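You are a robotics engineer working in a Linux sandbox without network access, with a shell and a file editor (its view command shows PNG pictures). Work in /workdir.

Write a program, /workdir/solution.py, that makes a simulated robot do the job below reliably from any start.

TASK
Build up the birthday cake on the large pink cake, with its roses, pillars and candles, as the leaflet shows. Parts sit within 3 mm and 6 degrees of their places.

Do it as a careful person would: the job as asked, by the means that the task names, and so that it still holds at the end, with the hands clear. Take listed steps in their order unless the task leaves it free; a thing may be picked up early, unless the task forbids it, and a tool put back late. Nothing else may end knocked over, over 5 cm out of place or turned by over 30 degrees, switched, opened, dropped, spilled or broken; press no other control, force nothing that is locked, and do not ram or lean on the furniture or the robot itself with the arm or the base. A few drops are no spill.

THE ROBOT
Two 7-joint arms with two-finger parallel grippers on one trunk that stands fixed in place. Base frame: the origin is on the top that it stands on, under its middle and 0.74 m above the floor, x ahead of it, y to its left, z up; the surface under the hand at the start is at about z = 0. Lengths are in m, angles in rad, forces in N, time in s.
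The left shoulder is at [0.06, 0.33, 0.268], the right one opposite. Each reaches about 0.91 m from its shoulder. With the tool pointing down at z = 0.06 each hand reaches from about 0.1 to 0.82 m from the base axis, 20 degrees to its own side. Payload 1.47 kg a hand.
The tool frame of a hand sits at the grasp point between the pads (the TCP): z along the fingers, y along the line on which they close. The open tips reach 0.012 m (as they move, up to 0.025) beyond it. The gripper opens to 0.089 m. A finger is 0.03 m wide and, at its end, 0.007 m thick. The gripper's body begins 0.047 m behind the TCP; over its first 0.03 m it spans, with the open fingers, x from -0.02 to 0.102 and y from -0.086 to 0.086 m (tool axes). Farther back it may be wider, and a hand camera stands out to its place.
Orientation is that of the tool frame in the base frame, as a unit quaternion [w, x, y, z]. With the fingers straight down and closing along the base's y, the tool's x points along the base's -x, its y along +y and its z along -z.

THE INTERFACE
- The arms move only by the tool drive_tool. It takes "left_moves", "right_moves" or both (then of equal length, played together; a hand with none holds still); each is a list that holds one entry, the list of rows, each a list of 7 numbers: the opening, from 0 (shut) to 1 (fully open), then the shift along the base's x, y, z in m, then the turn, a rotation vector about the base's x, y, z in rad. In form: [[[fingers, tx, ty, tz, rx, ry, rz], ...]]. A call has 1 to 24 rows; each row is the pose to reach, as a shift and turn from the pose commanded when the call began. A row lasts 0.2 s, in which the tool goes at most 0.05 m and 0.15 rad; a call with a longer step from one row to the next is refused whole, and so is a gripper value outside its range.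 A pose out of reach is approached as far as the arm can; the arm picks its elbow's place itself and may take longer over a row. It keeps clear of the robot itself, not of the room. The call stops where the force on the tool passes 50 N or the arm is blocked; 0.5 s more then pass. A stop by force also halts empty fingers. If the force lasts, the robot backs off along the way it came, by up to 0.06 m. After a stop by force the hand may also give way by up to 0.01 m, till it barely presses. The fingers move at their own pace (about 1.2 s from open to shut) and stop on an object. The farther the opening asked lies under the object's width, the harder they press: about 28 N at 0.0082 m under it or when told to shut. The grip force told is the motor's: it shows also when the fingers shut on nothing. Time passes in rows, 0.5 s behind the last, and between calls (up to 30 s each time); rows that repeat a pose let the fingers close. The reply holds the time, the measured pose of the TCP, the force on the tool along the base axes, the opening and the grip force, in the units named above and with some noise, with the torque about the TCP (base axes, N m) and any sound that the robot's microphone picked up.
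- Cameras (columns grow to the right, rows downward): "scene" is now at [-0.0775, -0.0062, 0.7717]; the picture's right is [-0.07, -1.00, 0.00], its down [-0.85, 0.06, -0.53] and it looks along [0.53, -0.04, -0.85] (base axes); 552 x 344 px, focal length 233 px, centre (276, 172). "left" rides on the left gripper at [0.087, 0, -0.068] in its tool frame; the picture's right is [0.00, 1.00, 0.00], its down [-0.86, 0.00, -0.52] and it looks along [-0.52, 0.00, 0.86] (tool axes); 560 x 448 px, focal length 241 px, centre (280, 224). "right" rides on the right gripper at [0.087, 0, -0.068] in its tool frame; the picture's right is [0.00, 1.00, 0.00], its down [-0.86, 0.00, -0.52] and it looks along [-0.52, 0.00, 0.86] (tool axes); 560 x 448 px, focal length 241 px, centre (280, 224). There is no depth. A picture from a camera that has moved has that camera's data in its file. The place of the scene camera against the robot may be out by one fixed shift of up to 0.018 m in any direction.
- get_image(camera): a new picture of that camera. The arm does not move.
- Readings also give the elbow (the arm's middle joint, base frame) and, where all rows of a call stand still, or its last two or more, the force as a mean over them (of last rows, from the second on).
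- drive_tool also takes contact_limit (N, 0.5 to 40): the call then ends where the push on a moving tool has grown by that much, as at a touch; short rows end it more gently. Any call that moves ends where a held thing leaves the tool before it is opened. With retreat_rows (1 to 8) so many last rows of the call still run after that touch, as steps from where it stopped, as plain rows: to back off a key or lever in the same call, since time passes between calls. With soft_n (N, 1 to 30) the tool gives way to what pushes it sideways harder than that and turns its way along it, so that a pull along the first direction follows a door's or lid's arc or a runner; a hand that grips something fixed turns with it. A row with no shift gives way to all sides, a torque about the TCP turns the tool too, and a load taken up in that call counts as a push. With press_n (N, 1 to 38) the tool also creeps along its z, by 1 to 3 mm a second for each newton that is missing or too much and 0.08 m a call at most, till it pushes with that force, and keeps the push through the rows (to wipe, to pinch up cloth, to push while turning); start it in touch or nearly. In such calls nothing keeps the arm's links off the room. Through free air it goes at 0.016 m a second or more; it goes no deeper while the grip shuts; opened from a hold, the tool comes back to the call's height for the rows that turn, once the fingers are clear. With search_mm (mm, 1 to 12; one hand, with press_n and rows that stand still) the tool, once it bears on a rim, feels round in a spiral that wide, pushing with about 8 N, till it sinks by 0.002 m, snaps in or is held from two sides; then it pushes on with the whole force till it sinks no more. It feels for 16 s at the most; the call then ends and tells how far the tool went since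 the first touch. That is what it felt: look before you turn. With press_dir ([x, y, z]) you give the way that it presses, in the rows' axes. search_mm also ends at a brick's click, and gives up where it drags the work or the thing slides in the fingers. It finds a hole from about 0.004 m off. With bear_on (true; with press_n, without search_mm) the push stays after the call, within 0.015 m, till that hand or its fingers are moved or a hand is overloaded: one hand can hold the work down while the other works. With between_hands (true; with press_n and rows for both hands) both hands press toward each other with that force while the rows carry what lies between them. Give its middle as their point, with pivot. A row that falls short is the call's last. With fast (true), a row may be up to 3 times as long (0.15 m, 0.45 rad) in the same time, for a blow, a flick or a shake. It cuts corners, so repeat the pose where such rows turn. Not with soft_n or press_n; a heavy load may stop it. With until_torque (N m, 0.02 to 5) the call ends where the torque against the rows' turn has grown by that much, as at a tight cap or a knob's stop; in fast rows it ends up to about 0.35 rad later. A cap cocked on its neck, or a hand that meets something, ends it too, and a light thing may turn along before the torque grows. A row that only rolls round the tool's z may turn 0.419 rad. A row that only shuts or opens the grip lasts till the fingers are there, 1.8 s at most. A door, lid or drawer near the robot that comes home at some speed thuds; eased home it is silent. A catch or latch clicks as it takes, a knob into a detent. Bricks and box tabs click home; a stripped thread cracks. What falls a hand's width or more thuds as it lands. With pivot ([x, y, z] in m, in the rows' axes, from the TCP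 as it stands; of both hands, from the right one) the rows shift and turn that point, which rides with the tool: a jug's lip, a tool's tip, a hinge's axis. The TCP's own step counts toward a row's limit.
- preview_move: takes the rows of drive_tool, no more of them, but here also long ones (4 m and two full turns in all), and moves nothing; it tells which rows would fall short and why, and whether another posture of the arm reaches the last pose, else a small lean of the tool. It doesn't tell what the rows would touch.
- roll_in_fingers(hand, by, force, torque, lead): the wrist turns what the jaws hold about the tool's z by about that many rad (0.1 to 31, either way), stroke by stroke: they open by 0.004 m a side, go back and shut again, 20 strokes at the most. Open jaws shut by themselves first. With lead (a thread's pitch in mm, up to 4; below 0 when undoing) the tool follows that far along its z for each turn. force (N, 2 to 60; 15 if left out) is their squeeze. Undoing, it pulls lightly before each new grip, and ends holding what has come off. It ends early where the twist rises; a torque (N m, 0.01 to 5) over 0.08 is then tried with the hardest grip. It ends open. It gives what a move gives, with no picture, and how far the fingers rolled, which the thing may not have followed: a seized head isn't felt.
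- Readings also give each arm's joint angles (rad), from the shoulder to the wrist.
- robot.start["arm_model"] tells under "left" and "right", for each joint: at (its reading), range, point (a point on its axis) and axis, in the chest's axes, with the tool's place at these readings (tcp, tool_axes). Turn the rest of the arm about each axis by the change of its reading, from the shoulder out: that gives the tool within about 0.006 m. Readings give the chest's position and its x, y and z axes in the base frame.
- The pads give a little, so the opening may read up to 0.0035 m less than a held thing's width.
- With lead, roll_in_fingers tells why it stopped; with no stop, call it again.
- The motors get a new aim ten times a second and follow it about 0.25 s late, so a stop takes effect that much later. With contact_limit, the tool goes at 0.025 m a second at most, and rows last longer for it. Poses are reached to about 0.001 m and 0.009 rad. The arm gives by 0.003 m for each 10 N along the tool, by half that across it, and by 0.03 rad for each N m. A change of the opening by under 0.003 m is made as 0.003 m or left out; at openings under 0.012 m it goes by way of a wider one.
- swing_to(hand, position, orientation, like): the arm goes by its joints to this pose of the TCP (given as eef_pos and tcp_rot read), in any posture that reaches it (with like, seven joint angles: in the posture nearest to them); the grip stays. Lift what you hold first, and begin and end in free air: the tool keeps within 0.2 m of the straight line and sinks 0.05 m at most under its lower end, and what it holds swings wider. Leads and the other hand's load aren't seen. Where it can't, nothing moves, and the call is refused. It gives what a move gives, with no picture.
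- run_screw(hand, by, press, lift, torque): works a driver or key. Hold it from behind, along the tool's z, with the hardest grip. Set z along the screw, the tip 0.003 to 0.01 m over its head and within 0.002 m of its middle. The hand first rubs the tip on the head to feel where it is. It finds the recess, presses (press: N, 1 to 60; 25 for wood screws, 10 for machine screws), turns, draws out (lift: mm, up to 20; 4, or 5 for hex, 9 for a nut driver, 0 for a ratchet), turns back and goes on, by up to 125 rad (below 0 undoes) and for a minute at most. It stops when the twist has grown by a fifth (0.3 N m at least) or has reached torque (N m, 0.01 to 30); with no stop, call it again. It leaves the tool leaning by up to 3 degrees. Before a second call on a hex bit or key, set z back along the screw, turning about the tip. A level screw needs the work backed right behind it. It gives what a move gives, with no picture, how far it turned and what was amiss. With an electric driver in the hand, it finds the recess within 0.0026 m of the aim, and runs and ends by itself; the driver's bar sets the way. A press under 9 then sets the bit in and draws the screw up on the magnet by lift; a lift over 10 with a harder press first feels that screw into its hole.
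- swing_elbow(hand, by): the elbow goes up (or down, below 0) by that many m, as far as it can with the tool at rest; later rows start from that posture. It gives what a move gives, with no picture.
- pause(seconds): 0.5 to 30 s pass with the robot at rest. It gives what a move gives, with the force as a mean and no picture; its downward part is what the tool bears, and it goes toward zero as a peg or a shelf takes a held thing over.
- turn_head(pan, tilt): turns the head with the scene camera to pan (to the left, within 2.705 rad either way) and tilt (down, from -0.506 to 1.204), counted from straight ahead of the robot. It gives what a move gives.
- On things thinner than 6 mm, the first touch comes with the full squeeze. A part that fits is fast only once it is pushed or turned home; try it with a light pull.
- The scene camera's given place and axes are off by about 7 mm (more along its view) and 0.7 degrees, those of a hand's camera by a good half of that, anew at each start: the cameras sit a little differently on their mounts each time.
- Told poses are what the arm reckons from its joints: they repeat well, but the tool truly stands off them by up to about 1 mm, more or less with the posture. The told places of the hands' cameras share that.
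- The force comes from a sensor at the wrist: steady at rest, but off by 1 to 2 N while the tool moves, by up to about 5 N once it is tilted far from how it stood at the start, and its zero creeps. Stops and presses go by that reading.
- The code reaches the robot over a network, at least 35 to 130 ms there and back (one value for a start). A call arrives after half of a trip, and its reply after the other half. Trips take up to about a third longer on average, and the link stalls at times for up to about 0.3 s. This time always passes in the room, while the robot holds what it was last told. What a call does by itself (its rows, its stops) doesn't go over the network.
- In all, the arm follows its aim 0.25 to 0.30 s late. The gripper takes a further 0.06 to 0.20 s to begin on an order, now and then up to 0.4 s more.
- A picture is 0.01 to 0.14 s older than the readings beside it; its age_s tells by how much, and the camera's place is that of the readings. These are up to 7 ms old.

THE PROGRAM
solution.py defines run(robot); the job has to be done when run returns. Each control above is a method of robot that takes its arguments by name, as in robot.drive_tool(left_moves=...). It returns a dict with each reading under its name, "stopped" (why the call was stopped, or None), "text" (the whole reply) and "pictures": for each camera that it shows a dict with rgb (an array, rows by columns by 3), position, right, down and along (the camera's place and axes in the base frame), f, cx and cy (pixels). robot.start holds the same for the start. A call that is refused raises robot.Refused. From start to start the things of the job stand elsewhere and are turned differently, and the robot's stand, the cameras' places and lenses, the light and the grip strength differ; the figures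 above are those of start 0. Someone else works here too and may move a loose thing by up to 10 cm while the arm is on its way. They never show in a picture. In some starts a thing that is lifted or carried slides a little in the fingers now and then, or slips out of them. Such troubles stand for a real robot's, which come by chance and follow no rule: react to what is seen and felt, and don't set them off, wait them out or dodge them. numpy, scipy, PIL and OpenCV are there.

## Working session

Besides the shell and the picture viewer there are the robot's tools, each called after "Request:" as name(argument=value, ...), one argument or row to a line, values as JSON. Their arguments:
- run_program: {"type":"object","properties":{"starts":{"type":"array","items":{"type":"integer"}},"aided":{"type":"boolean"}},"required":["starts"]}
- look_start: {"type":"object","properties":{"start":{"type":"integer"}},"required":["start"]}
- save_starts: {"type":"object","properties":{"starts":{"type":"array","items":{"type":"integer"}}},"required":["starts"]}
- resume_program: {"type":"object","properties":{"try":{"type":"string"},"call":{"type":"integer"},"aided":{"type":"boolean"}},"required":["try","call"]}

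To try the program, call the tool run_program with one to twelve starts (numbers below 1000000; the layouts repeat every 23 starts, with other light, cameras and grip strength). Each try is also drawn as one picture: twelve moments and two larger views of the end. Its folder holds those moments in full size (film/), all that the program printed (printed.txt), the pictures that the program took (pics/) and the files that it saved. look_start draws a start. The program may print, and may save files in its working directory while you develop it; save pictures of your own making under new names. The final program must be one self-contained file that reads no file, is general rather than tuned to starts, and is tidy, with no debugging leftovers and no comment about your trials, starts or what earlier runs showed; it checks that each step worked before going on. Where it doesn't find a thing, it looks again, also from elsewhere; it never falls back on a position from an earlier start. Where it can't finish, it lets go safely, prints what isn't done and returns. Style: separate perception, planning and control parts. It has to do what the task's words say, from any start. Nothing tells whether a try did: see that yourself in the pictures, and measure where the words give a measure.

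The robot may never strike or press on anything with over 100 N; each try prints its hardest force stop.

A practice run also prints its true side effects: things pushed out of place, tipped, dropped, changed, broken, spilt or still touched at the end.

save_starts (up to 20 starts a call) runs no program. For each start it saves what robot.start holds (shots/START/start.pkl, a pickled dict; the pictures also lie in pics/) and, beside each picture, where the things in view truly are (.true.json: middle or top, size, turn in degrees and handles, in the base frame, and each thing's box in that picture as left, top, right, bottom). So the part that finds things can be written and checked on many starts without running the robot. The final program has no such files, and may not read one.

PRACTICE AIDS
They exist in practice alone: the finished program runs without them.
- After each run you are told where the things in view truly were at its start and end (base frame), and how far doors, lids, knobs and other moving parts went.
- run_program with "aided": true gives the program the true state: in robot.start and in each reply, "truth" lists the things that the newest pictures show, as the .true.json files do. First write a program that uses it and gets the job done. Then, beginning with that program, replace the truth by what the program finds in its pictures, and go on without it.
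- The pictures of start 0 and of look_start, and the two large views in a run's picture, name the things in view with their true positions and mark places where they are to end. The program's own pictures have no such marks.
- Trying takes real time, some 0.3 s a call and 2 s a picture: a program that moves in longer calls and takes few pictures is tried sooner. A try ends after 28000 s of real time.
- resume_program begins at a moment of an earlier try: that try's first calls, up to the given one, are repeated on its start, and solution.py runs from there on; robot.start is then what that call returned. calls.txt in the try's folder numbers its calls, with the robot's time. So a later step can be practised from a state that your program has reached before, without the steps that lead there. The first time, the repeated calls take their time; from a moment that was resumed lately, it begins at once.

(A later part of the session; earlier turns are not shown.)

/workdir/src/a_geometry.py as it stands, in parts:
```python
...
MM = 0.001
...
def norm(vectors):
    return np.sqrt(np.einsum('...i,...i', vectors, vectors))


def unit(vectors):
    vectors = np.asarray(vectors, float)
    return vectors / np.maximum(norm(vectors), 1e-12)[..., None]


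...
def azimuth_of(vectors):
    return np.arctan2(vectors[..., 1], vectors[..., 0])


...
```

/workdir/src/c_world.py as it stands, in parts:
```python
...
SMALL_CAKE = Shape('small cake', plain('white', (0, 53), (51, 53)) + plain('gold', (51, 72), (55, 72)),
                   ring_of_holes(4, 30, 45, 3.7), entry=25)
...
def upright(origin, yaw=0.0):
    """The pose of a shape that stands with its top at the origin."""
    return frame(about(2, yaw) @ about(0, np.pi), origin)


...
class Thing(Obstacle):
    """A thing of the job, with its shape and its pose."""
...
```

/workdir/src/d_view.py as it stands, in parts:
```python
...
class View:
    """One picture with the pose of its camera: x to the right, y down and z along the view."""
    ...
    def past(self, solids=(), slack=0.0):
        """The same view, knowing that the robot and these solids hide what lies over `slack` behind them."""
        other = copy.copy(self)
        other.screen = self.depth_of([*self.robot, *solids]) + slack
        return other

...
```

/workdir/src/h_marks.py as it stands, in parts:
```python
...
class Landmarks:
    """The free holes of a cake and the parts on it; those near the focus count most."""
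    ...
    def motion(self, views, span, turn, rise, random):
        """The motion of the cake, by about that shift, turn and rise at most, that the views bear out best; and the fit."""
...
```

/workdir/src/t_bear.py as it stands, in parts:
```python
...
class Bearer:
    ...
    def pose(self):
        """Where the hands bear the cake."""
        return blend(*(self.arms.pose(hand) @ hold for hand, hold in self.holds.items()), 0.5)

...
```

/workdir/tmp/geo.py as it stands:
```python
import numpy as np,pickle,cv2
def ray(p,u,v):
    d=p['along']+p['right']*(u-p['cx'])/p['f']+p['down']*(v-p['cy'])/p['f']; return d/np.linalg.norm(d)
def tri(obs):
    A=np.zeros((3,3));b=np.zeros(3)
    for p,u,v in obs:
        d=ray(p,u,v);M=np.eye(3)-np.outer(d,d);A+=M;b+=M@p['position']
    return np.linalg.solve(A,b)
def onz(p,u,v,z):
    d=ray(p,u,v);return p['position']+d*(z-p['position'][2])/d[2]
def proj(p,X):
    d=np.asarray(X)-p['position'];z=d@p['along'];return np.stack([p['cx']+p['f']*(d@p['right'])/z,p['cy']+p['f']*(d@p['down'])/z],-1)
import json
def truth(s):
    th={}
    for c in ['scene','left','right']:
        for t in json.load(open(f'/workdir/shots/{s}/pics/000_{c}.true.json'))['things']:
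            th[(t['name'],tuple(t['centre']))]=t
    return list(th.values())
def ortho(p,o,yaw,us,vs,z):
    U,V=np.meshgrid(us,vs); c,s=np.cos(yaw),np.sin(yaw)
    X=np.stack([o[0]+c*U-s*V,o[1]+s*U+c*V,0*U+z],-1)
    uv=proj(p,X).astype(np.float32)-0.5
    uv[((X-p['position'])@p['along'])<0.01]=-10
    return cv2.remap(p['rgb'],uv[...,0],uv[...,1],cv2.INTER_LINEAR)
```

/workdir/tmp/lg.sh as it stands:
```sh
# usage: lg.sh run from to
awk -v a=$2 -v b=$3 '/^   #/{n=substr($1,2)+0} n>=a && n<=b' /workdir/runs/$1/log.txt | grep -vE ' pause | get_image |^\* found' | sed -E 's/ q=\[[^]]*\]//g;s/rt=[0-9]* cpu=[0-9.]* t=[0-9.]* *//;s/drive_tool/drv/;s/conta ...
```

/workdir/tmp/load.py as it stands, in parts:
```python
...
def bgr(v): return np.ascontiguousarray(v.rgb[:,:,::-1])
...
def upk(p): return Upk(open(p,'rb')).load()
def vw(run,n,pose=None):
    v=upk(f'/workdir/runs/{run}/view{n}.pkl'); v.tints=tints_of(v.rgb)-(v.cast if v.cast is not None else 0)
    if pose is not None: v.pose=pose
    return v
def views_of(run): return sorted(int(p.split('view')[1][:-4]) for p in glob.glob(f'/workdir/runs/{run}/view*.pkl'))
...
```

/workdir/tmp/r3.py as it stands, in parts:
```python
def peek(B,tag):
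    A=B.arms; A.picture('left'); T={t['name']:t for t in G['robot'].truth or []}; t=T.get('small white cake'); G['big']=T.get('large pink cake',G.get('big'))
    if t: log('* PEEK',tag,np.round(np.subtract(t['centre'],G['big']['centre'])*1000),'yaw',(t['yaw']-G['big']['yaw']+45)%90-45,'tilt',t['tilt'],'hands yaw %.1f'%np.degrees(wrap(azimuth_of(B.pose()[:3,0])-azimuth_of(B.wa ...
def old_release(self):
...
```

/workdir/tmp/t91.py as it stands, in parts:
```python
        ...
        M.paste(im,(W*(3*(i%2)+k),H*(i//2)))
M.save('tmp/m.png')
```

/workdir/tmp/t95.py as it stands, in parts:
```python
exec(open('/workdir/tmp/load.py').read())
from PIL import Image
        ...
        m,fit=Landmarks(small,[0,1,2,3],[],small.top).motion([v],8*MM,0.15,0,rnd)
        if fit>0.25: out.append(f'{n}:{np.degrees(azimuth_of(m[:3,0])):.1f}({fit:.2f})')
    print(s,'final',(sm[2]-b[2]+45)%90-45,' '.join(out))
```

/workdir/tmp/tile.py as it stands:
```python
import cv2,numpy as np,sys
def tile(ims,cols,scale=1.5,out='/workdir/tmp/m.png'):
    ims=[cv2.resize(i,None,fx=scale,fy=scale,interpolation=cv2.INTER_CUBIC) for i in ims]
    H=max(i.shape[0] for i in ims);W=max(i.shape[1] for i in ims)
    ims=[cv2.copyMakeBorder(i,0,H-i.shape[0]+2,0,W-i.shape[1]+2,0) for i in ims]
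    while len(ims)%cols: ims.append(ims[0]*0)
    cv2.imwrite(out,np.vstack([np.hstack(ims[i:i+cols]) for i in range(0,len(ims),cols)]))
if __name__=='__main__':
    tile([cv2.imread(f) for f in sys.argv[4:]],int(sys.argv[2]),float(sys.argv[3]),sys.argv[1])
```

```bash
cd /workdir && for s in 121 104 105 101 27; do echo "== $s"; grep "^\* PEEK\|^\* EST\|cradle\|TROUBLE\|NOTE\|Error" runs/035_start$s/log.txt | sed 's/\* PEEK//; s/hands yaw/h/; s/  */ /g; s/\. / /g; s/\[ /[/g' | awk '/apart/{next} {print}' | cut -c1-120 | sed 's/\] \[[-0-9. ]*\] \[[-0-9. ]*\]$/]/' | awk '{printf "%s%s", $0, (/EST|TROUBLE|cradle/ ? "\n" : " |")}' | sed 's/tilt /t/g; s/yaw /y/g'; done
```

```text
== 121
* cradle ['l b30 t30 w86 c1.6', 'r b-30 t30 w72 c3.2']
 squeezed [-73 249 17.] y-3.0 t0 h -2.9 [-73 249.8 -103.8] | aloft [0 0 139.] y0.0 t3 h -0.1 [-0.3 -0.1 19.2] | down old [0 -1 122.] y1.0 t1 h -0.1 [0.2 0.2 -0.9] | away [0 0 121.] y1.0 t0 h -0.3 [-0.2 -0.2 47.5] |* NOTE SMALL |* EST [0.4 0.3] 1.0
 squeezed [0 0 121.] y1.0 t0 h 1.0 [0.3 0.2 -0.2] | aloft [1 0 126.] y0.0 t1 h -0.2 [0.3 -0.1 6.1] | down new [0 0 121.] y0.0 t0 h -0.1 [0.1 -0 -0.5] | away [0 0 121.] y0.0 t0 h -0.3 [-0.8 -0.4 47.3] |* EST [1.2 -0.2] 0.3
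 squeezed [1 0 121.] y1.0 t0 h 0.4 [1 -0.5 -0.1] | aloft [0 1 126.] y1.0 t1 h 0.0 [-0 -0.1 5.9] | down old [0 1 121.] y1.0 t0 h 0.1 [-0.1 0 -0.2] | away [0 0 121.] y1.0 t0 h 0.1 [-1 -0.4 48.4] |* EST [0.8 0.5] 0.8
 squeezed [1 0 121.] y2.0 t0 h 0.6 [0.6 0.4 -0.1] | aloft [0 0 127.] y1.0 t1 h -0.0 [-0.4 -0 6.4] | down new [0 0 121.] y1.0 t0 h -0.0 [-0.4 0.2 -0.8] | away [0 0 121.] y1.0 t0 h -0.1 [-1.3 0.1 47.1] |* EST [0.5 -0.2] 1.0
 squeezed [1 0 121.] y1.0 t0 h 0.9 [0.4 -0.1 0.1] | aloft [1 0 127.] y0.0 t1 h 0.1 [0.2 -0.3 7 ] | down old [1 -1 121.] y0.0 t0 h 0.0 [0.1 -0.2 0.3] | away [0 -1 121.] y0.0 t0 h -0.2 [-1.1 -0.3 48.7] |* EST [0.7 -0.4] 0.2
 squeezed [1 -1 121.] y1.0 t0 h 0.1 [0.6 -0.7 -0.1] | aloft [0 0 126.] y0.0 t1 h 0.1 [0 0.1 6.2] | down new [0 -1 121.] y0.0 t0 h 0.1 [0 -0.1 0.2] | away [0 0 121.] y1.0 t0 h 0.1 [-0.8 -0.7 48.3] |* EST [0.9 -0 ] 0.7
== 104
!! TROUBLE Lost a pillar is missing
!! TROUBLE Lost a pillar is missing
!! TROUBLE Lost a pillar is missing
!! TROUBLE Lost a pillar is missing
* cradle ['l b-30 t30 w55 c3.7', 'r b-36 t36 w86 c3.2']
 squeezed [-247 162 17.] y0.0 t0 h -0.1 [-246.9 162.5 -103.6] | aloft [0 0 138.] y0.0 t0 h -0.4 [0 0.2 19.3] | down old [0 0 121.] y0.0 t1 h -0.4 [0.2 -0 -0.4] | away [0 -1 121.] y1.0 t0 h -0.4 [1.4 -2.2 47.1] |* NOTE SMALL |* EST [0.3 -0.5] 0.9
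 squeezed [1 -1 121.] y1.0 t0 h 0.9 [0.2 -0.5 -0.5] | aloft [0 -1 127.] y0.0 t0 h 0.0 [-0.3 -0.3 6 ] | down new [0 -1 120.] y0.0 t1 h 0.0 [-0.2 -0.1 -0.9] | away [0 -1 121.] y0.0 t0 h -0.2 [1 -2.3 46.3] |* EST [0.4 -0.3] -0.1
 squeezed [1 -1 121.] y-1.0 t0 h -0.2 [0.2 -0.1 -1 ] | aloft [1 0 127.] y0.0 t1 h 0.1 [0.3 -0.1 5.6] | down old [0 -1 121.] y0.0 t0 h 0.1 [0 -0.1 0.3] | away [1 0 121.] y0.0 t0 h 0.3 [1.1 -2.3 46.6] |* EST [0.8 0.2] 0.1
 squeezed [1 -1 121.] y0.0 t0 h 0.1 [0.8 0.3 -0.6] | aloft [0 -1 126.] y0.0 t1 h 0.1 [-0.1 -0.3 6.4] | down new [0 -1 121.] y0.0 t0 h 0.1 [-0.1 -0.2 0.3] | away [1 -1 121.] y0.0 t0 h 0.0 [0.2 -1.8 47.1] |* EST [0.8 -0.7] 0.5
 squeezed [2 -1 121.] y0.0 t0 h 0.5 [1 -0.7 -0.1] | aloft [1 0 126.] y0.0 t1 h 0.2 [0.1 0.2 6.3] | down old [1 0 121.] y0.0 t0 h 0.2 [0.1 0.1 -0.2] | away [0 0 121.] y0.0 t0 h 0.3 [1 -2.5 46.4] |* EST [0.1 0.2] 0.0
 squeezed [1 0 121.] y0.0 t0 h -0.2 [-0 -0 -0.7] | aloft [1 0 127.] y0.0 t0 h -0.1 [0.3 -0.2 6.2] | down new [1 -1 120.] y0.0 t0 h -0.1 [0.3 -0.3 0.2] | away [1 -1 121.] y1.0 t0 h -0.3 [1.6 -2.2 46.5] |* EST [0.6 -0.1] 1.0
== 105
* cradle ['l b-30 t30 w55 c3.7', 'r b30 t30 w86 c2.3']
 squeezed [-240 173 17.] y-1.0 t0 h -0.0 [-239.8 174.2 -103.3] | aloft [-1 -1 137.] y-1.0 t1 h -0.2 [-0.2 0 19 ] | down old [-1 -1 121.] y-1.0 t0 h -0.1 [-0.7 0.2 -0.7] | away [-1 0 121.] y-1.0 t0 h -0.3 [4 1.2 46.8] |* NOTE SMALL |* EST [-0 -0.2] -1.3
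 squeezed [-1 0 121.] y-2.0 t0 h -1.3 [-0.2 -0.2 0 ] | aloft [0 0 125.] y-1.0 t1 h -0.1 [0.7 0.3 6.1] | down new [0 0 121.] y0.0 t1 h -0.1 [0.7 0.1 -0.5] | away [0 0 121.] y-1.0 t0 h -0.1 [6.2 1 47.8] |* EST [0.4 0.3] -0.8
 squeezed [0 0 121.] y-1.0 t0 h -0.8 [0.3 0.1 0.2] | aloft [0 0 126.] y0.0 t1 h -0.0 [0.5 0 6 ] | down old [0 0 121.] y0.0 t0 h -0.1 [0.3 0.1 0.1] | away [0 0 121.] y0.0 t0 h -0.3 [4.4 0.8 46.9] |* EST [0.6 0.2] -0.5
 squeezed [0 0 121.] y-1.0 t0 h -0.5 [0.4 0 -0 ] | aloft [-1 0 126.] y0.0 t0 h -0.1 [-0.1 -0.1 6.5] | down new [-1 0 121.] y0.0 t0 h 0.0 [-0.3 -0.1 -1 ] | away [-1 0 121.] y0.0 t0 h -0.1 [4.6 0.2 46.1] |* EST [0.2 0.4] -0.3
 squeezed [-1 0 121.] y-1.0 t0 h -0.3 [-0 0.3 0.1] | aloft [-1 0 126.] y0.0 t1 h 0.2 [-0.4 -0.3 6.6] | down old [-1 -1 121.] y0.0 t0 h 0.2 [-0 -0.1 -0.6] | away [-1 0 121.] y0.0 t0 h 0.1 [4.9 -0.3 47.2] |* EST [-0.2 -0.2] -0.8
 squeezed [-1 -1 121.] y-1.0 t0 h -0.7 [-0.1 -0.2 0.3] | aloft [0 -1 126.] y0.0 t1 h -0.3 [0.6 -0.6 6.3] | down new [-1 0 121.] y0.0 t1 h -0.1 [0.2 -0.6 -0.1] | away [0 -1 121.] y0.0 t0 h -0.4 [4.7 -0.4 47.5] |* EST [0.6 -0.5] -0.4
== 101
* NOTE drag |!! TROUBLE Lost a pillar is missing
* NOTE drag |!! TROUBLE Lost a pillar is missing
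* NOTE drag |!! TROUBLE Lost a pillar is missing
* NOTE drag |* cradle ['l b-36 t36 w72 c3.6', 'r b30 t30 w86 c2.2']
 squeezed [-247 163 17.] y0.0 t0 h -0.2 [-247.8 162.7 -103.6] | aloft [1 1 140.] y1.0 t1 h -0.0 [0 0.5 18.8] | down old [1 1 122.] y1.0 t1 h -0.0 [0.2 -0.1 -0 ] | away [0 1 121.] y0.0 t0 h 0.3 [1.9 2.2 47.4] |* NOTE SMALL |* EST [0.3 0.6] -0.5
 squeezed [1 2 121.] y-1.0 t1 h -0.5 [0.3 0.7 -0.1] | aloft [0 1 127.] y-1.0 t0 h 0.1 [-0.7 -0 6.2] | down new [0 1 121.] y0.0 t0 h 0.0 [-0.6 0.1 -0.6] | away [-1 1 121.] y0.0 t0 h 0.1 [0.5 3 46 ] |* EST [-0.7 -0.1] -0.2
 squeezed [0 1 120.] y0.0 t1 h -0.2 [-0.8 -0.2 -0.3] | aloft [0 1 127.] y0.0 t0 h 0.2 [0.3 -0 6.6] | down old [0 2 120.] y0.0 t0 h 0.3 [0.2 0.1 -0.4] | away [0 1 121.] y0.0 t0 h 0.2 [2.9 2.9 46.6] |* EST [0.3 0.3] 0.2
 squeezed [1 2 121.] y0.0 t1 h 0.2 [0.1 0.4 -0.3] | aloft [1 2 127.] y0.0 t1 h 0.0 [0 0 6.3] | down new [1 2 121.] y0.0 t1 h -0.0 [0.2 -0.1 -0.6] | away [0 1 121.] y0.0 t0 h -0.1 [2.6 2.3 46.4] |* EST [-0 0.5] -0.1
 squeezed [0 2 121.] y1.0 t1 h -0.1 [-0.1 0.3 -0.2] | aloft [-1 2 127.] y1.0 t1 h -0.1 [-0.5 -0 5.9] | down old [0 1 121.] y1.0 t0 h -0.1 [-0.1 -0.1 -0.6] | away [0 1 121.] y1.0 t0 h -0.1 [3 2.4 46.1] |* EST [0.1 0.3] 0.6
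 squeezed [0 2 121.] y1.0 t1 h 0.7 [-0.1 0.4 0.2] | aloft [0 1 126.] y0.0 t1 h 0.2 [0.3 -0.2 5.5] | down new [0 1 121.] y0.0 t1 h 0.1 [-0.1 -0.2 -0.2] | away [0 0 121.] y0.0 t0 h 0.1 [1.8 2.7 46.3] |* EST [-0 -0.5] 0.3
== 27
* cradle ['l b30 t30 w86 c1.6', 'r b-30 t30 w72 c3.5']
 squeezed [21 282 17.] y0.0 t0 h -0.3 [20.8 282.7 -103.9] | aloft [0 1 140.] y1.0 t4 h 0.1 [-0.1 0.5 19.7] | down old [-1 0 122.] y1.0 t1 h 0.1 [-0.3 0.4 -1.3] | away [0 1 121.] y2.0 t0 h 0.3 [-1.3 -0.1 47.6] |* NOTE SMALL |* EST [0.2 0.9] 1.7
 squeezed [1 0 121.] y2.0 t0 h 1.7 [-0 1 -0.5] | aloft [1 0 127.] y0.0 t1 h 0.0 [0.1 0.2 6.5] | down new [1 0 121.] y1.0 t0 h 0.1 [-0.1 0.3 -0.6] | away [1 0 121.] y1.0 t0 h 0.1 [-1.4 0.4 47.4] |* EST [1.8 -0.3] 0.6
 squeezed [2 -1 121.] y1.0 t0 h 0.6 [1.6 -0.3 -0.3] | aloft [1 0 127.] y1.0 t1 h 0.0 [0.3 0.2 6 ] | down old [1 0 121.] y1.0 t0 h 0.1 [0.4 0.1 -0.3] | away [0 0 121.] y1.0 t0 h -0.4 [0 0 47.4] |* EST [1 -0.1] 0.6
 squeezed [2 -1 121.] y1.0 t0 h 0.5 [0.8 -0.1 -0.7] | aloft [1 0 126.] y1.0 t1 h 0.1 [-0.2 0.2 5.9] | down new [1 -1 121.] y1.0 t0 h 0.1 [-0.3 0 -0.3] | away [1 -1 121.] y1.0 t0 h -0.1 [-1.7 -0.4 47.6] |* EST [1.1 -0.5] 0.7
 squeezed [1 -1 121.] y1.0 t0 h 0.7 [1 -0.7 -0.2] | aloft [0 0 127.] y0.0 t1 h -0.1 [-0.2 0.4 5.9] | down old [0 0 121.] y0.0 t0 h -0.0 [-0.1 0.1 -0.1] | away [0 0 121.] y1.0 t0 h -0.3 [-0.9 -0.6 47.6] |* EST [0.7 -0 ] 0.5
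 squeezed [1 -1 121.] y1.0 t0 h 0.5 [0.5 -0.1 -0.3] | aloft [1 -1 127.] y1.0 t1 h 0.1 [0.4 -0.2 6.9] | down new [1 -1 121.] y0.0 t0 h 0.2 [0.7 -0.2 -0.6] | away [1 -1 121.] y1.0 t0 h 0.2 [-0.7 0.1 47.4] |* EST [1.8 -0.4] 0.8
```

```bash
cd /workdir && cat > tmp/t96.py <<'EOF'
exec(open('/workdir/tmp/load.py').read())
from PIL import Image
rnd=np.random.default_rng(0)
def pv(p):
    j=json.load(open(p)); j['rgb']=np.array(Image.open(p[:-4]+'png').convert('RGB')); return View(j,p.split('_')[-1][:-5])
small=Thing(SMALL_CAKE,upright(np.array([445,440,93])*MM,np.radians(90)))
js=sorted(glob.glob(f'runs/034_start121/pics/*.json'),key=lambda p:int(p.split('/')[-1].split('_')[0]))
ims=[]
for p in js:
    n=int(p.split('/')[-1].split('_')[0])
    if not 628<n<684: continue
    v=pv(p).past(); im=bgr(v).copy(); cv2.putText(im,p.split('/')[-1][:-5],(5,25),0,0.8,(0,255,255),2); ims.append(cv2.resize(im,(420,336)))
    if norm(v.eye-small.top)>0.3 or unit(v.eye-small.top)[2]<0.4: print(n); continue
    m,fit=Landmarks(small,[0,1,2,3],[],small.top).motion([v],8*MM,0.15,0,rnd)
    print(n,f'{np.degrees(azimuth_of(m[:3,0])):.1f}({fit:.2f})')
while len(ims)%4: ims.append(ims[0]*0)
cv2.imwrite('tmp/m.png',np.vstack([np.hstack(ims[i:i+4]) for i in range(0,len(ims),4)]))
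EOF
python3 tmp/t96.py; grep -n "^\*\|^!!\|^==" runs/035_start104/log.txt | grep -v "found\|offset" | sed -n 1,75p | cut -c1-150
```

```text
629
630
633
636 -6.9(0.00)
639 -0.0(0.38)
642 0.2(0.39)
655
656 -6.1(0.19)
659
660 -4.0(0.08)
663 -2.1(-0.03)
664 -6.3(-0.01)
667 -6.1(0.00)
668
679 -7.8(0.00)
682
1:* mat 0.49
54:* calib 1.0 at [ 0.451 -0.032  0.048] err [ 0.2  0.2 -0.7] tilt 0/0
55:* leaflet [ 0.4696 -0.4353  0.1325] [0.5822 0.6765 0.4509] 0.39 []
63:* leaflet [ 0.4677 -0.4336  0.1325] [0.5839 0.6751 0.4509] 0.45 []
70:== STATE 59 pillar 4 t=86.9 rt=266
71:* inspect pillar at [ 0.693 -0.116  0.022] err [1.1 0.2 0.8] tilt 90/91
79:*   -> at [ 0.693 -0.116  0.022] err [0.7 0.3 0.7] tilt 90/91 [62, 65]
80:* plan pillar r b90 t0 w25 c1.3 > None
85:* check at [ 0.693 -0.116  0.022] err [0.8 0.3 0.7] tilt 90/91 69
92:* serves True r b90 t0 w32 c0.3
101:== STATE 83 pillar 4 t=160.3 rt=376
102:* inspect pillar at [ 0.56  -0.408  0.012] err [0.9 0.6 0.5] tilt 90/91
110:*   -> at [ 0.559 -0.408  0.011] err [-0.4  0.7  0.3] tilt 90/91 [86, 89]
111:* plan pillar r E0 t15 w87 c2.3 > None
116:* check at [ 0.559 -0.408  0.011] err [-0.4  0.6  0. ] tilt 90/91 93
123:* serves True r E-0 t2 w81 c0.1
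132:== STATE 107 pillar 4 t=200.3 rt=447
133:* inspect pillar at [ 0.621 -0.062  0.023] err [0.2 0.1 1.8] tilt 90/90
142:*   -> at [ 0.621 -0.062  0.022] err [0.4 0.3 0.7] tilt 90/90 [110, 114]
143:* plan pillar r b-60 t30 w38 c1.7 > r b-60 t60 w32 c2.0
148:* check at [ 0.621 -0.062  0.022] err [0.3 0.2 0.6] tilt 90/90 118
165:* held at [ 0.491 -0.029  0.144] err [0.8 0.6 0.8] tilt 2/2 fit 0.57 moved [1.4 1.5 0.4] 1.8
170:* pressed, short 0.2
179:* height 1.0 0.47
180:* SEATED pillar at [ 0.491 -0.031  0.101] err [ 1.1  0.7 -0.2] tilt 0/0
181:== STATE 142 pillar 3 t=247.9 rt=548
182:* inspect pillar at [ 0.556 -0.015  0.021] err [ 65.6  17.3 -80.1] tilt 90/0
202:!! TROUBLE Lost a pillar is missing
262:== STATE 213 pillar 3 t=346.0 rt=734
263:* inspect pillar at [ 0.664 -0.291  0.022] err [ 0.5 -0.2  0.7] tilt 90/91
272:!! TROUBLE Lost a pillar is missing
283:== STATE 229 pillar 3 t=368.3 rt=773
284:* inspect pillar at [ 0.664 -0.29   0.022] err [0.4 0.9 0.5] tilt 90/91
293:*   -> at [ 0.664 -0.291  0.021] err [ 0.5  0.3 -0. ] tilt 90/91 [232, 236]
294:* plan pillar r b90 t0 w38 c1.1 > None
300:* check at [ 0.665 -0.291  0.021] err [0.5 0.1 0.2] tilt 90/91 241
307:* serves True r b90 t3 w32 c0.5
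316:== STATE 255 pillar 3 t=417.3 rt=893
317:* inspect pillar at [ 0.692 -0.329  0.023] err [ 57.8 -51.7   1.5] tilt 90/91
326:!! TROUBLE Lost a pillar is missing
337:== STATE 271 pillar 3 t=438.5 rt=933
338:* inspect pillar at [ 0.634 -0.277  0.022] err [-0.1 -0.4  0.7] tilt 90/91
346:*   -> at [ 0.634 -0.277  0.022] err [-0.2 -0.1  0.6] tilt 90/91 [274, 277]
347:* plan pillar r b90 t15 w29 c5.4 > r b90 t90 w32 c5.7
352:* check at [ 0.634 -0.277  0.021] err [ 0.  -0.3  0.4] tilt 90/91 281
368:* held at [ 0.45  -0.072  0.142] err [-0.7  0.2 -0. ] tilt 1/1 fit 0.53 moved [-0.8  0.5 -0.3] 1.1
373:* pressed, short 0.2
380:* height 0.3 0.44
381:* SEATED pillar at [ 0.452 -0.071  0.101] err [-0.2 -0.  -0.2] tilt 0/0
382:== STATE 304 pillar 2 t=489.6 rt=1046
383:* inspect pillar at [ 0.268 -0.132  0.012] err [-0.1 -0.3  0.6] tilt 90/91
393:*   -> at [ 0.268 -0.132  0.011] err [ 0.2 -0.4  0.1] tilt 90/91 [309, 312]
394:* plan pillar r b90 t0 w38 c1.9 > r b90 t90 w32 c3.1
399:* check at [ 0.268 -0.132  0.011] err [ 0.3 -0.4  0.2] tilt 90/91 316
416:* held at [0.452 0.009 0.142] err [ 0.6  0.5 -0.3] tilt 0/1 fit 0.64 moved [ 0.2  0.1 -0.6] 0.4
421:* pressed, short -0.1
428:* height 0.8 0.5
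429:* SEATED pillar at [0.452 0.009 0.101] err [-0.1  0.5 -0.2] tilt 0/0
430:== STATE 340 pillar 1 t=545.8 rt=1156
431:* inspect pillar at [ 0.633 -0.292  0.027] err [ 181.5 -221.2  -74.4] tilt 67/0
443:!! TROUBLE Lost a pillar is missing
489:== STATE 392 pillar 1 t=621.5 rt=1265
490:* inspect pillar at [ 0.209 -0.075  0.012] err [-0.2 -1.9 -0.2] tilt 90/90
499:*   -> at [ 0.209 -0.073  0.012] err [ 0.5  0.1 -0.4] tilt 90/90 [395, 399]
500:* plan pillar r b90 t0 w38 c2.0 > r b90 t90 w32 c4.0
505:* check at [ 0.209 -0.073  0.012] err [ 0.5  0.  -0.3] tilt 90/90 403
521:* held at [ 0.412 -0.032  0.142] err [ 0.5  0.2 -0.6] tilt 0/0 fit 0.59 moved [-0.1  0.1  0.1] 0.5
526:* pressed, short -0.1
533:* height 1.3 0.47
534:* SEATED pillar at [ 0.411 -0.032  0.101] err [ 0.5  0.1 -0.2] tilt 0/0
535:== STATE 426 plate 1 t=677.1 rt=1352
536:* inspect plate at [ 0.586 -0.166  0.03 ] err [-0.2 -0.3  0.1] tilt 0/0
546:*   -> at [ 0.586 -0.166  0.029] err [-0.5  0.1 -0.9] tilt 0/0 [429, 434]
547:* plan plate r b0 t0 w27 c0.3 > r b0 t0 w21 c0.3
553:* check at [ 0.585 -0.166  0.029] err [-0.6 -0.1 -1.1] tilt 0/0 439
```

View /workdir/tmp/m.png

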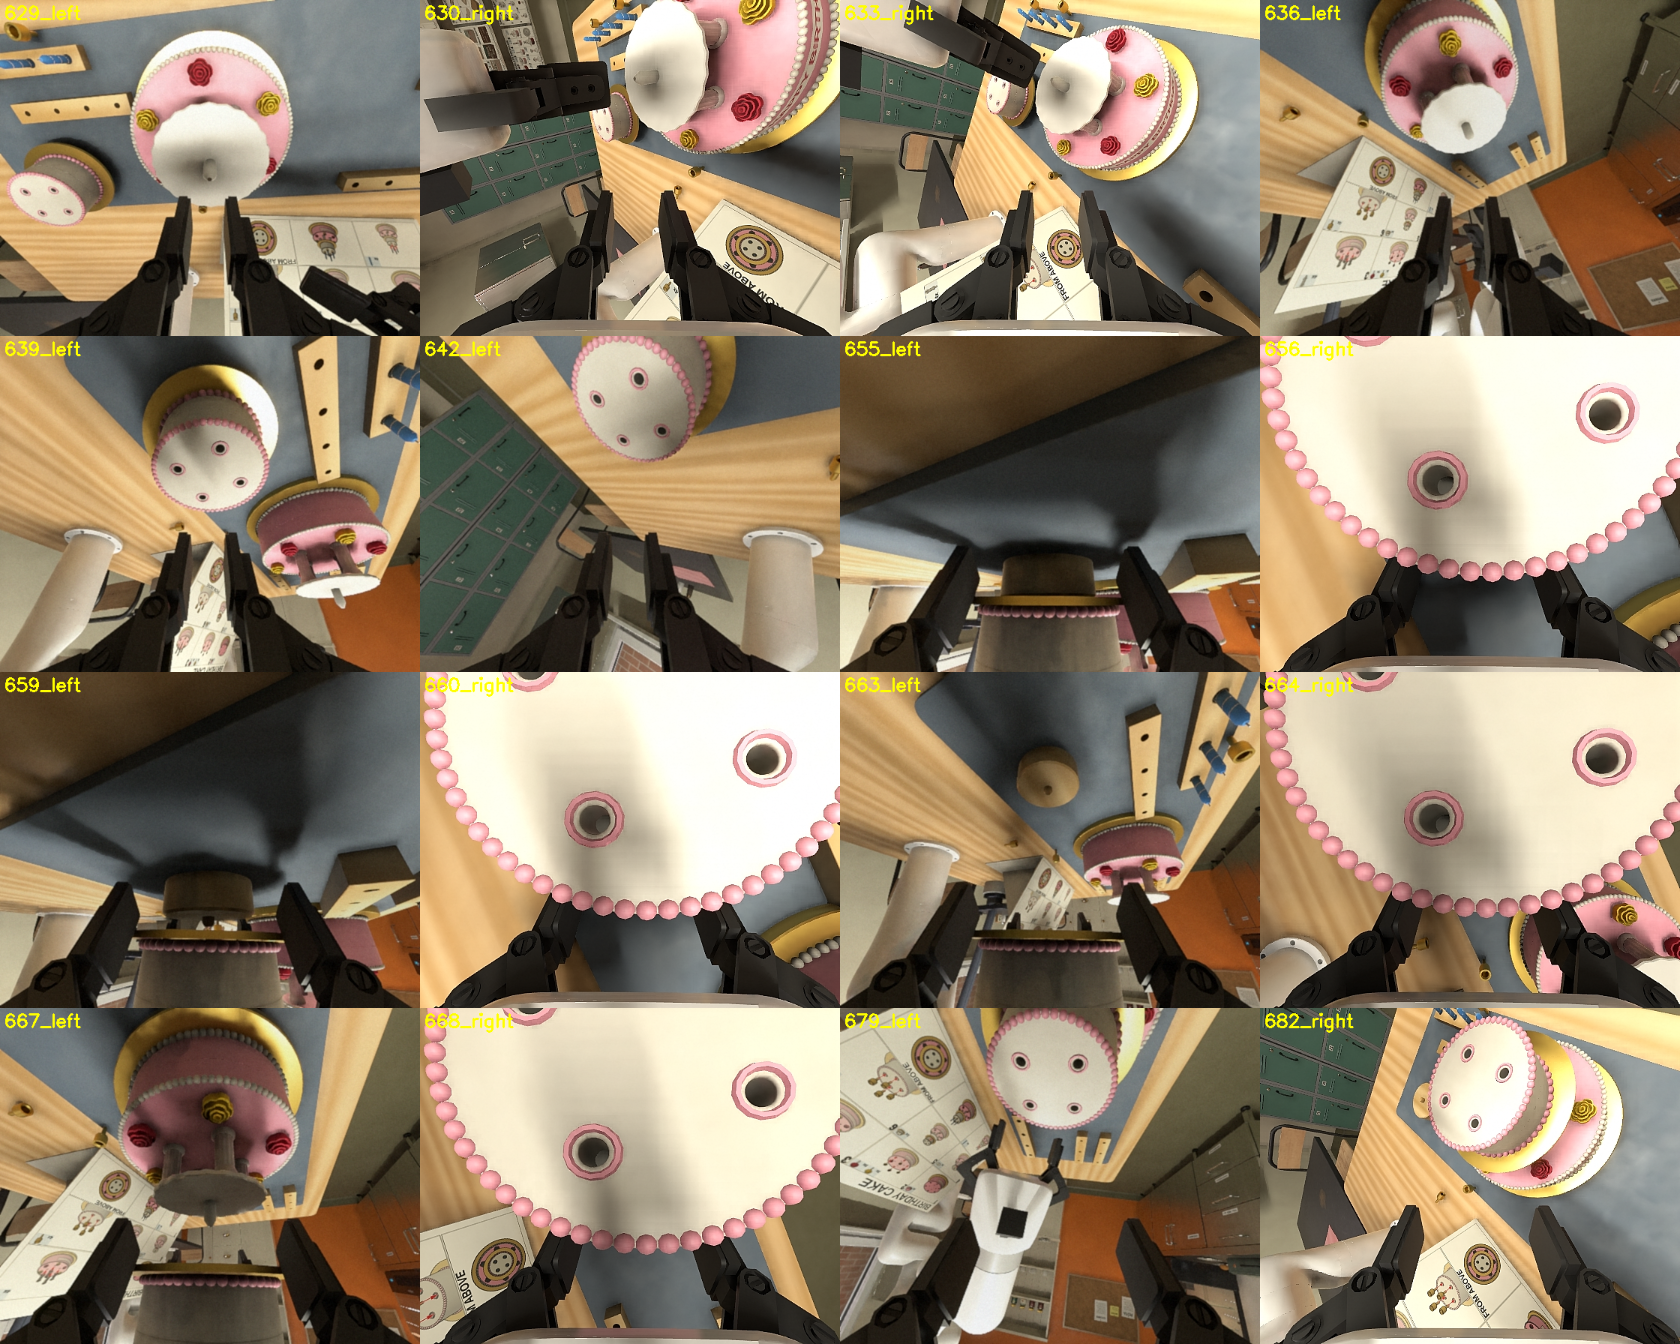

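```bash
cd /workdir && cat > tmp/t97.py <<'EOF'
exec(open('/workdir/tmp/load.py').read())
from PIL import Image
def pv(p):
    j=json.load(open(p)); j['rgb']=np.array(Image.open(p[:-4]+'png').convert('RGB')); return View(j,p.split('_')[-1][:-5])
for n in (656,660,664,668):
    v=pv(f'runs/034_start121/pics/{n}_right.json'); r=v.rgb.astype(float)
    m=((r[...,0]-r[...,1])>25)&((r[...,2]-r[...,1])>-8)
    lab,k=ndimage.label(ndimage.binary_fill_holes(ndimage.binary_closing(m,iterations=2))); P=[]
    for g in ((236,192),(460,105)):
        yy,xx=np.nonzero(lab==lab[g[1],g[0]]); P.append((xx.mean(),yy.mean()))
    rays=v.rays(np.array(P)); q=rays/-rays[:,2:]; h=0.04243/norm(q[0]-q[1]); pts=v.eye+q*h
    print(n,np.round(P,1).tolist(),'z',round(pts[0,2],4),'yaw',round(np.degrees(azimuth_of(pts[1]-pts[0]))%90,1),'camera yaw',round(np.degrees(azimuth_of(v.pose[:3,0])),1),pts[:,:2].round(4).tolist())
EOF
python3 tmp/t97.py; sed -n 598,630p runs/034_start121/calls.txt | awk '{printf "%s:%s%s ", $1,$2,substr($4,1,1)}'; echo; sed -n '/^def calibrate/,/^def /p' src/f_cakes.py
```

```text
656 [[236.5, 191.7], [462.6, 102.3]] z 0.0919 yaw 86.4 camera yaw -25.0 [[0.4277, 0.4181], [0.4701, 0.4155]]
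660 [[232.0, 196.5], [456.3, 116.5]] z 0.1062 yaw 84.5 camera yaw -25.0 [[0.4274, 0.4185], [0.4696, 0.4145]]
664 [[231.5, 194.8], [459.1, 112.9]] z 0.2588 yaw 84.7 camera yaw -25.0 [[0.4283, 0.4197], [0.4705, 0.4158]]
668 [[230.4, 191.8], [457.9, 109.4]] z 0.2588 yaw 87.8 camera yaw -22.0 [[0.5026, 0.1698], [0.545, 0.1682]]
598:918.4s 599:920.6d 600:923.5d 601:924.6p 602:928.5d 603:929.6p 604:929.7g 605:929.8g 606:932.2d 607:933.3p 608:933.4g 609:933.5g 610:936.1d 611:937.2p 612:937.4g 613:937.5g 614:941.2d 615:942.3p 616:942.4g 617:942.5g 618:944.7d 619:945.9p 620:949.2d 621:950.3p 622:955.3d 623:958.6d 624:960.6d 625:962.4s 626:963.5p 627:963.6g 628:965.3s 629:966.4p 630:966.5g 
def calibrate(views, top):
    """Finds the large cake's pose and both cameras' mounts together, from the holes seen in the views.

    Returns the pose, the mounts and the share of the sightings that agree with them.
    """
    start, fit = max((match_holes([view], BIG_CAKE, upright(top), 25 * MM, np.radians(np.arange(0, 180, 1.5)))
                      for view in views), key=lambda found: found[1])
    sightings = []
    for view in views:
        pose, fit = match_holes([view], BIG_CAKE, start, 25 * MM, np.radians(np.arange(-3, 3.1, 0.75)))
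        places, clear = spot_holes(view, BIG_CAKE, pose)
        if clear.sum() >= 5:
            sightings.append((view, BIG_CAKE.holes[clear], view.rays(view.project(places[clear])) @ view.pose[:3, :3]))

    def unpack(values):
        mounts = {hand: MOUNT @ nudge(values[6 * i:6 * i + 6]) for i, hand in enumerate(HANDS)}
        return start @ frame(about(2, values[15]), values[12:15]), mounts

    def errors(values):
        pose, mounts = unpack(values)
        found = [values[:12] / np.tile([3 * MM] * 3 + [0.012] * 3, 2), values[14:15] / (0.3 * MM)]
        for view, holes, rays in sightings:
            local = transform(inverse(view.tool @ mounts[view.hand]) @ pose, holes)
            found.append((local - rays * norm(local)[:, None]).ravel() / (0.7 * MM))
        return np.concatenate(found)

    fitted = optimize.least_squares(errors, np.zeros(16), loss='soft_l1', x_scale=1e-3)
    agreeing = norm(fitted.fun[13:].reshape(-1, 3)) < 2.5
    counts = [sum(view.hand == hand for view, _, _ in sightings) for hand in HANDS]
    return *unpack(fitted.x), agreeing.mean() if min(counts) >= 3 else 0.0
```

```bash
cd /workdir && sed -n '86,131p' runs/035_start104/log.txt | grep -v "pause\|get_image" | sed 's/ q=\[[^]]*\]//g; s/rt=[0-9]* cpu=[0-9.]* //' | cut -c1-170; sed -n '182,202p;263,272p' runs/035_start104/log.txt | grep "^\*\|^!!\|get_image" | cut -c1-120; python3 - <<'EOF'
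exec(open('/workdir/tmp/load.py').read())
run='035_start104'; seen=[]
for n in views_of(run):
    for t in upk(f'/workdir/runs/{run}/view{n}.pkl').truth or []:
        if ('pillar' in t['name'] or 'rose' in t['name']) and not any(a==t['name'] and norm(np.subtract(c,t['centre']))<0.004 for a,c in seen):
            seen.append((t['name'],t['centre']))
            if n>59: print(n,t['name'],t['centre'],t['tilt'])
EOF
```

```text
   #70 drive_tool t=140.4  right n=3 d=[  0.2  -0.2 -32.4] p=[0.7108, -0.087, 0.0645] F=[-0.1, 0.2, -0.3] w=0.0248
   #71 drive_tool t=142.6 contact_limit=4.0 right n=8 d=[ -0.1   0.1 -22.5] p=[0.7105, -0.0872, 0.0417] F=[-0.07, 0.22, -0.17] w=0.0248
   #72 drive_tool t=144.0  right n=1 d=[0. 0. 0.] p=[0.7105, -0.0872, 0.0418] F=[-0.13, 0.2, -0.09] w=0.01
   #73 drive_tool t=145.2 contact_limit=14.0 right n=3 d=[ 0.  0. 15.] p=[0.7107, -0.0868, 0.0566] F=[-0.2, 0.3, -0.5] w=0.01
   #74 drive_tool t=146.4  right n=3 d=[ 0.  -0.1 30.4] p=[0.7106, -0.0879, 0.0866] F=[-0.1, 0.1, -0.4] w=0.01
* serves True r b90 t0 w32 c0.3
   #76 swing_to t=150.4  right err=[-0.4 -0.2 -0.2] dq=0.01 p=[0.7445, -0.2186, 0.1699] F=[-0.1, 0.0, -0.3] w=0.01
   #77 swing_to t=152.0  right err=[-0.6 -0.1 -0.7] dq=0.01 p=[0.7157, -0.3536, 0.0872] F=[-0.3, 0.4, -0.2] w=0.01
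   #79 drive_tool t=154.1  right n=2 d=[  0.4   0.6 -30.1] p=[0.7172, -0.3531, 0.0586] F=[-0.1, -0.5, 1.9] w=0.0095
   #80 drive_tool t=156.7 contact_limit=3.0 right n=10 d=[ -0.9  -0.4 -16.7] p=[0.7158, -0.3524, 0.0425] F=[0.0, 0.0, 2.9] w=0.0095
   #81 drive_tool t=158.1  right n=1 d=[0. 0. 0.] p=[0.7159, -0.3535, 0.0407] F=[-0.04, 0.08, 0.56] w=0.0316
   #82 drive_tool t=159.3  right n=3 d=[ 0.  0. 15.] p=[0.7157, -0.3533, 0.0559] F=[-0.1, 0.0, -0.4] w=0.0316
   #83 drive_tool t=160.3  right n=2 d=[ 0.1  0.9 31.6] p=[0.7155, -0.3519, 0.087] F=[-0.1, 0.2, -0.4] w=0.0316
== STATE 83 pillar 4 t=160.3 rt=376
* inspect pillar at [ 0.56  -0.408  0.012] err [0.9 0.6 0.5] tilt 90/91
   #84 swing_to t=161.6  right err=[-0.3 -0.5 -0. ] dq=0.02 p=[0.5774, -0.3943, 0.0882] F=[-0.2, 0.1, 0.2] w=0.0316
   #87 swing_to t=166.5  right err=[-0.3  0.  -0.5] dq=0.03 p=[0.5833, -0.41, 0.0898] F=[-0.4, 0.4, -0.1] w=0.0316
* found pillar [0.42]
*   -> at [ 0.559 -0.408  0.011] err [-0.4  0.7  0.3] tilt 90/91 [86, 89]
* plan pillar r E0 t15 w87 c2.3 > None
   #90 drive_tool t=174.0  right n=1 d=[0. 0. 0.] p=[0.5834, -0.4101, 0.0897] F=[-0.36, 0.31, -0.04] w=0.0872
   #91 swing_to t=176.0  right err=[-0.6 -0.5 -0.5] dq=0.01 p=[0.5725, -0.3917, 0.0751] F=[-0.3, 0.2, -0.1] w=0.0872
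* check at [ 0.559 -0.408  0.011] err [-0.4  0.6  0. ] tilt 90/91 93
   #94 drive_tool t=178.6  right n=3 d=[ -5.   -6.1 -31.8] p=[0.5679, -0.3973, 0.0434] F=[-0.3, 0.2, -0.4] w=0.0872
   #95 drive_tool t=180.8 contact_limit=4.0 right n=8 d=[ -4.   -4.9 -21.2] p=[0.5636, -0.4025, 0.022] F=[-0.2, 0.25, -0.25] w=0.0872
   #96 drive_tool t=182.7  right n=1 d=[0. 0. 0.] p=[0.5637, -0.4025, 0.0222] F=[-0.23, 0.22, -0.09] w=0.0716
   #97 drive_tool t=183.9 contact_limit=14.0 right n=3 d=[ 0.  0. 15.] p=[0.5634, -0.4024, 0.037] F=[-0.3, 0.2, -0.4] w=0.0716
   #98 drive_tool t=185.1  right n=3 d=[ 0.5  0.2 30.2] p=[0.5649, -0.4019, 0.0674] F=[-0.1, 0.1, -0.4] w=0.0716
* serves True r E-0 t2 w81 c0.1
   #100 swing_to t=189.6  right err=[ 0.2 -1.7  0.2] dq=0.01 p=[0.6427, -0.2388, 0.1426] F=[-0.3, 0.1, 0.0] w=0.0716
   #101 swing_to t=190.8  right err=[-0.  -0.9 -0.2] dq=0.01 p=[0.6259, -0.0599, 0.0803] F=[-0.1, -0.3, -0.1] w=0.0716
   #103 drive_tool t=193.7  right n=2 d=[  0.2   2.  -29.6] p=[0.6264, -0.0562, 0.0501] F=[-0.2, 0.2, -0.3] w=0.0716
   #104 drive_tool t=196.9 contact_limit=3.0 right n=9 d=[ -0.5  -2.8 -15.6] p=[0.6258, -0.0597, 0.0355] F=[-0.2, 0.2, -0.2] w=0.0716
   #105 drive_tool t=198.1  right n=1 d=[0. 0. 0.] p=[0.6258, -0.0597, 0.0354] F=[-0.25, 0.18, -0.11] w=0.0813
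   #106 drive_tool t=199.3  right n=3 d=[ 0.  0. 15.] p=[0.6254, -0.0598, 0.0503] F=[-0.1, 0.0, -0.3] w=0.0813
   #107 drive_tool t=200.3  right n=2 d=[ 0.4  0.1 30.2] p=[0.6256, -0.0599, 0.081] F=[-0.3, 0.1, -0.1] w=0.0813
* inspect pillar at [ 0.556 -0.015  0.021] err [ 65.6  17.3 -80.1] tilt 90/0
   #145 get_image rt=554 cpu=0.0 t=None camera=left {'taken': ''}
   #149 get_image rt=565 cpu=0.0 t=None camera=right {'taken': ''}
* found pillar [0.03]
   #154 get_image rt=580 cpu=0.0 t=None camera=left {'taken': ''}
* found pillar [-0.05]
   #158 get_image rt=590 cpu=0.0 t=None camera=right {'taken': ''}
* found pillar [-0.04]
!! TROUBLE Lost a pillar is missing
* inspect pillar at [ 0.664 -0.291  0.022] err [ 0.5 -0.2  0.7] tilt 90/91
   #216 get_image rt=745 cpu=0.0 t=None camera=right {'taken': ''}
   #220 get_image rt=753 cpu=0.0 t=None camera=right {'taken': ''}
* found pillar []
!! TROUBLE Lost a pillar is missing
86 spiked cake pillar [0.69, -0.333, 0.027] 66
110 spiked cake pillar [0.621, -0.062, 0.021] 90
129 spiked cake pillar [0.49, -0.03, 0.143] 2
141 spiked cake pillar [0.49, -0.032, 0.101] 0
259 spiked cake pillar [0.209, -0.073, 0.012] 90
259 spiked cake pillar [0.634, -0.277, 0.021] 91
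259 spiked cake pillar [0.268, -0.132, 0.011] 91
259 yellow sugar rose [0.611, -0.241, 0.021] 90
281 red sugar rose [0.699, -0.313, 0.021] 90
292 spiked cake pillar [0.451, -0.072, 0.142] 1
304 spiked cake pillar [0.452, -0.071, 0.101] 0
328 spiked cake pillar [0.451, 0.009, 0.142] 1
340 spiked cake pillar [0.452, 0.008, 0.101] 0
414 spiked cake pillar [0.412, -0.032, 0.143] 0
426 spiked cake pillar [0.411, -0.032, 0.101] 0
```

```bash
cd /workdir && python3 - <<'EOF'
exec(open('/workdir/tmp/load.py').read())
run='035_start104'; seen={}
for n in views_of(run):
    for t in upk(f'/workdir/runs/{run}/view{n}.pkl').truth or []:
        if ('pillar' in t['name'] or 'rose' in t['name']) and t['centre'][2]<0.06:
            k=next((k for k in seen if k[0]==t['name'] and norm(np.subtract(k[1],t['centre']))<0.004),(t['name'],tuple(t['centre']),t['tilt']))
            seen.setdefault(k,[]).append(n)
for k,v in seen.items(): print(k,v[0],v[-1],[x for x in v if 55<x<300])
EOF
grep -n "sound\|STOPPED\|thud" runs/035_start104/log.txt | sed 's/ q=\[[^]]*\]//g; s/rt=[0-9]* cpu=[0-9.]* //' | cut -c1-260 | head; sed -n '70,82p' runs/035_start104/log.txt | sed 's/ q=\[[^]]*\]//g; s/rt=[0-9]* cpu=[0-9.]* //' | cut -c1-170 | grep swing
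```

```text
('spiked cake pillar', (0.559, -0.409, 0.011), 91) 3 93 [56, 59, 62, 65, 69, 86, 89, 93]
('spiked cake pillar', (0.692, -0.116, 0.021), 91) 3 69 [56, 59, 62, 65, 69]
('spiked cake pillar', (0.634, -0.292, 0.027), 67) 3 241 [56, 59, 62, 65, 69, 86, 89, 93, 110, 114, 118, 129, 132, 141, 142, 145, 149, 154, 158, 161, 164, 167, 170, 173, 176, 179, 182, 185, 188, 191, 195, 199, 203, 207, 210, 213, 216, 220, 223, 226, 229, 232, 236, 241]
('spiked cake pillar', (0.665, -0.291, 0.021), 91) 3 241 [56, 59, 62, 65, 69, 86, 89, 93, 110, 114, 118, 129, 132, 141, 142, 145, 149, 154, 158, 161, 164, 167, 170, 173, 176, 179, 182, 185, 188, 191, 195, 199, 203, 207, 210, 213, 216, 220, 223, 226, 229, 232, 236, 241]
('red sugar rose', (0.471, -0.23, 0.029), 0) 3 685 [56, 59, 62, 65, 69, 86, 89, 93, 110, 114, 118, 129, 132, 141, 142, 145, 149, 154, 158, 161, 164, 167, 170, 173, 176, 179, 182, 185, 188, 191, 195, 199, 203, 207, 210, 213, 216, 220, 223, 226, 229, 232, 236, 241, 259, 262, 265, 268, 271, 274, 277, 281, 292, 295]
('yellow sugar rose', (0.617, -0.262, 0.029), 0) 3 241 [56, 59, 62, 65, 69, 86, 89, 93, 110, 114, 118, 129, 132, 141, 142, 145, 161, 164, 167, 170, 173, 176, 179, 182, 185, 188, 191, 199, 203, 207, 210, 213, 216, 220, 223, 226, 229, 232, 236, 241]
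('red sugar rose', (0.784, -0.148, 0.016), 38) 3 685 [56, 59, 62, 65, 69, 86, 89, 93, 110, 114, 118, 129, 132, 141, 142, 145, 154, 158, 161, 164, 167, 173, 176, 179, 182, 185, 188, 191, 195, 199, 203, 207, 213, 220, 223, 226, 229, 241, 262, 268, 271, 274, 281]
('yellow sugar rose', (0.659, -0.42, 0.016), 38) 3 532 [56, 59, 62, 65, 69, 86, 89, 93, 110, 114, 118, 129, 170, 173, 176, 179, 182, 185, 188, 191, 195, 199, 203, 207, 210, 213, 216, 223, 226, 229, 232, 236, 241, 259, 262, 265, 268, 271, 277]
('red sugar rose', (0.69, -0.245, 0.029), 0) 3 277 [56, 59, 62, 65, 69, 86, 89, 93, 110, 114, 118, 129, 132, 141, 142, 145, 154, 158, 161, 164, 167, 170, 173, 176, 179, 182, 185, 188, 191, 195, 199, 203, 207, 210, 213, 216, 220, 223, 226, 229, 232, 236, 259, 262, 265, 268, 271, 274, 277]
('yellow sugar rose', (0.555, 0.061, 0.029), 0) 3 685 [56, 59, 62, 65, 69, 86, 89, 93, 110, 114, 118, 129, 132, 141, 142, 145, 149, 154, 158, 161, 164, 167, 170, 173, 176, 179, 182, 185, 188, 191, 195, 199, 203, 207, 210, 213, 216, 220, 223, 226, 229, 232, 236, 241, 259, 262, 265, 268, 271, 274, 277, 281, 292]
('spiked cake pillar', (0.69, -0.333, 0.027), 66) 86 241 [86, 89, 93, 110, 114, 118, 129, 132, 141, 142, 145, 149, 154, 158, 161, 164, 167, 170, 173, 176, 179, 182, 185, 188, 191, 195, 199, 203, 207, 210, 213, 216, 220, 223, 226, 229, 232, 236, 241]
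('spiked cake pillar', (0.621, -0.062, 0.021), 90) 110 118 [110, 114, 118]
('spiked cake pillar', (0.209, -0.073, 0.012), 90) 259 403 [259, 262, 265, 268, 271, 274, 277, 281, 292, 295]
('spiked cake pillar', (0.634, -0.277, 0.021), 91) 259 281 [259, 262, 265, 268, 271, 274, 277, 281]
('spiked cake pillar', (0.268, -0.132, 0.011), 91) 259 316 [259, 262, 265, 268, 271, 274, 277, 281, 292, 295]
('yellow sugar rose', (0.611, -0.241, 0.021), 90) 259 685 [259, 262, 265, 268, 271, 274, 277, 281]
('red sugar rose', (0.699, -0.313, 0.021), 90) 281 543 [281]
   #60 swing_to t=118.9  right err=[-0.2 -0.3 -0.4] dq=0.01 p=[0.6695, -0.1331, 0.0995] F=[0.0, 0.3, 0.3] w=0.0887
   #63 swing_to t=122.5  right err=[-0.3  0.5 -0.5] dq=0.01 p=[0.664, -0.1462, 0.095] F=[0.0, 0.2, -0.1] w=0.0887
   #67 swing_to t=137.8  right err=[-0.2  0.1 -0.4] dq=0.03 p=[0.7105, -0.0868, 0.0966] F=[-0.1, 0.1, 0.0] w=0.0248
```

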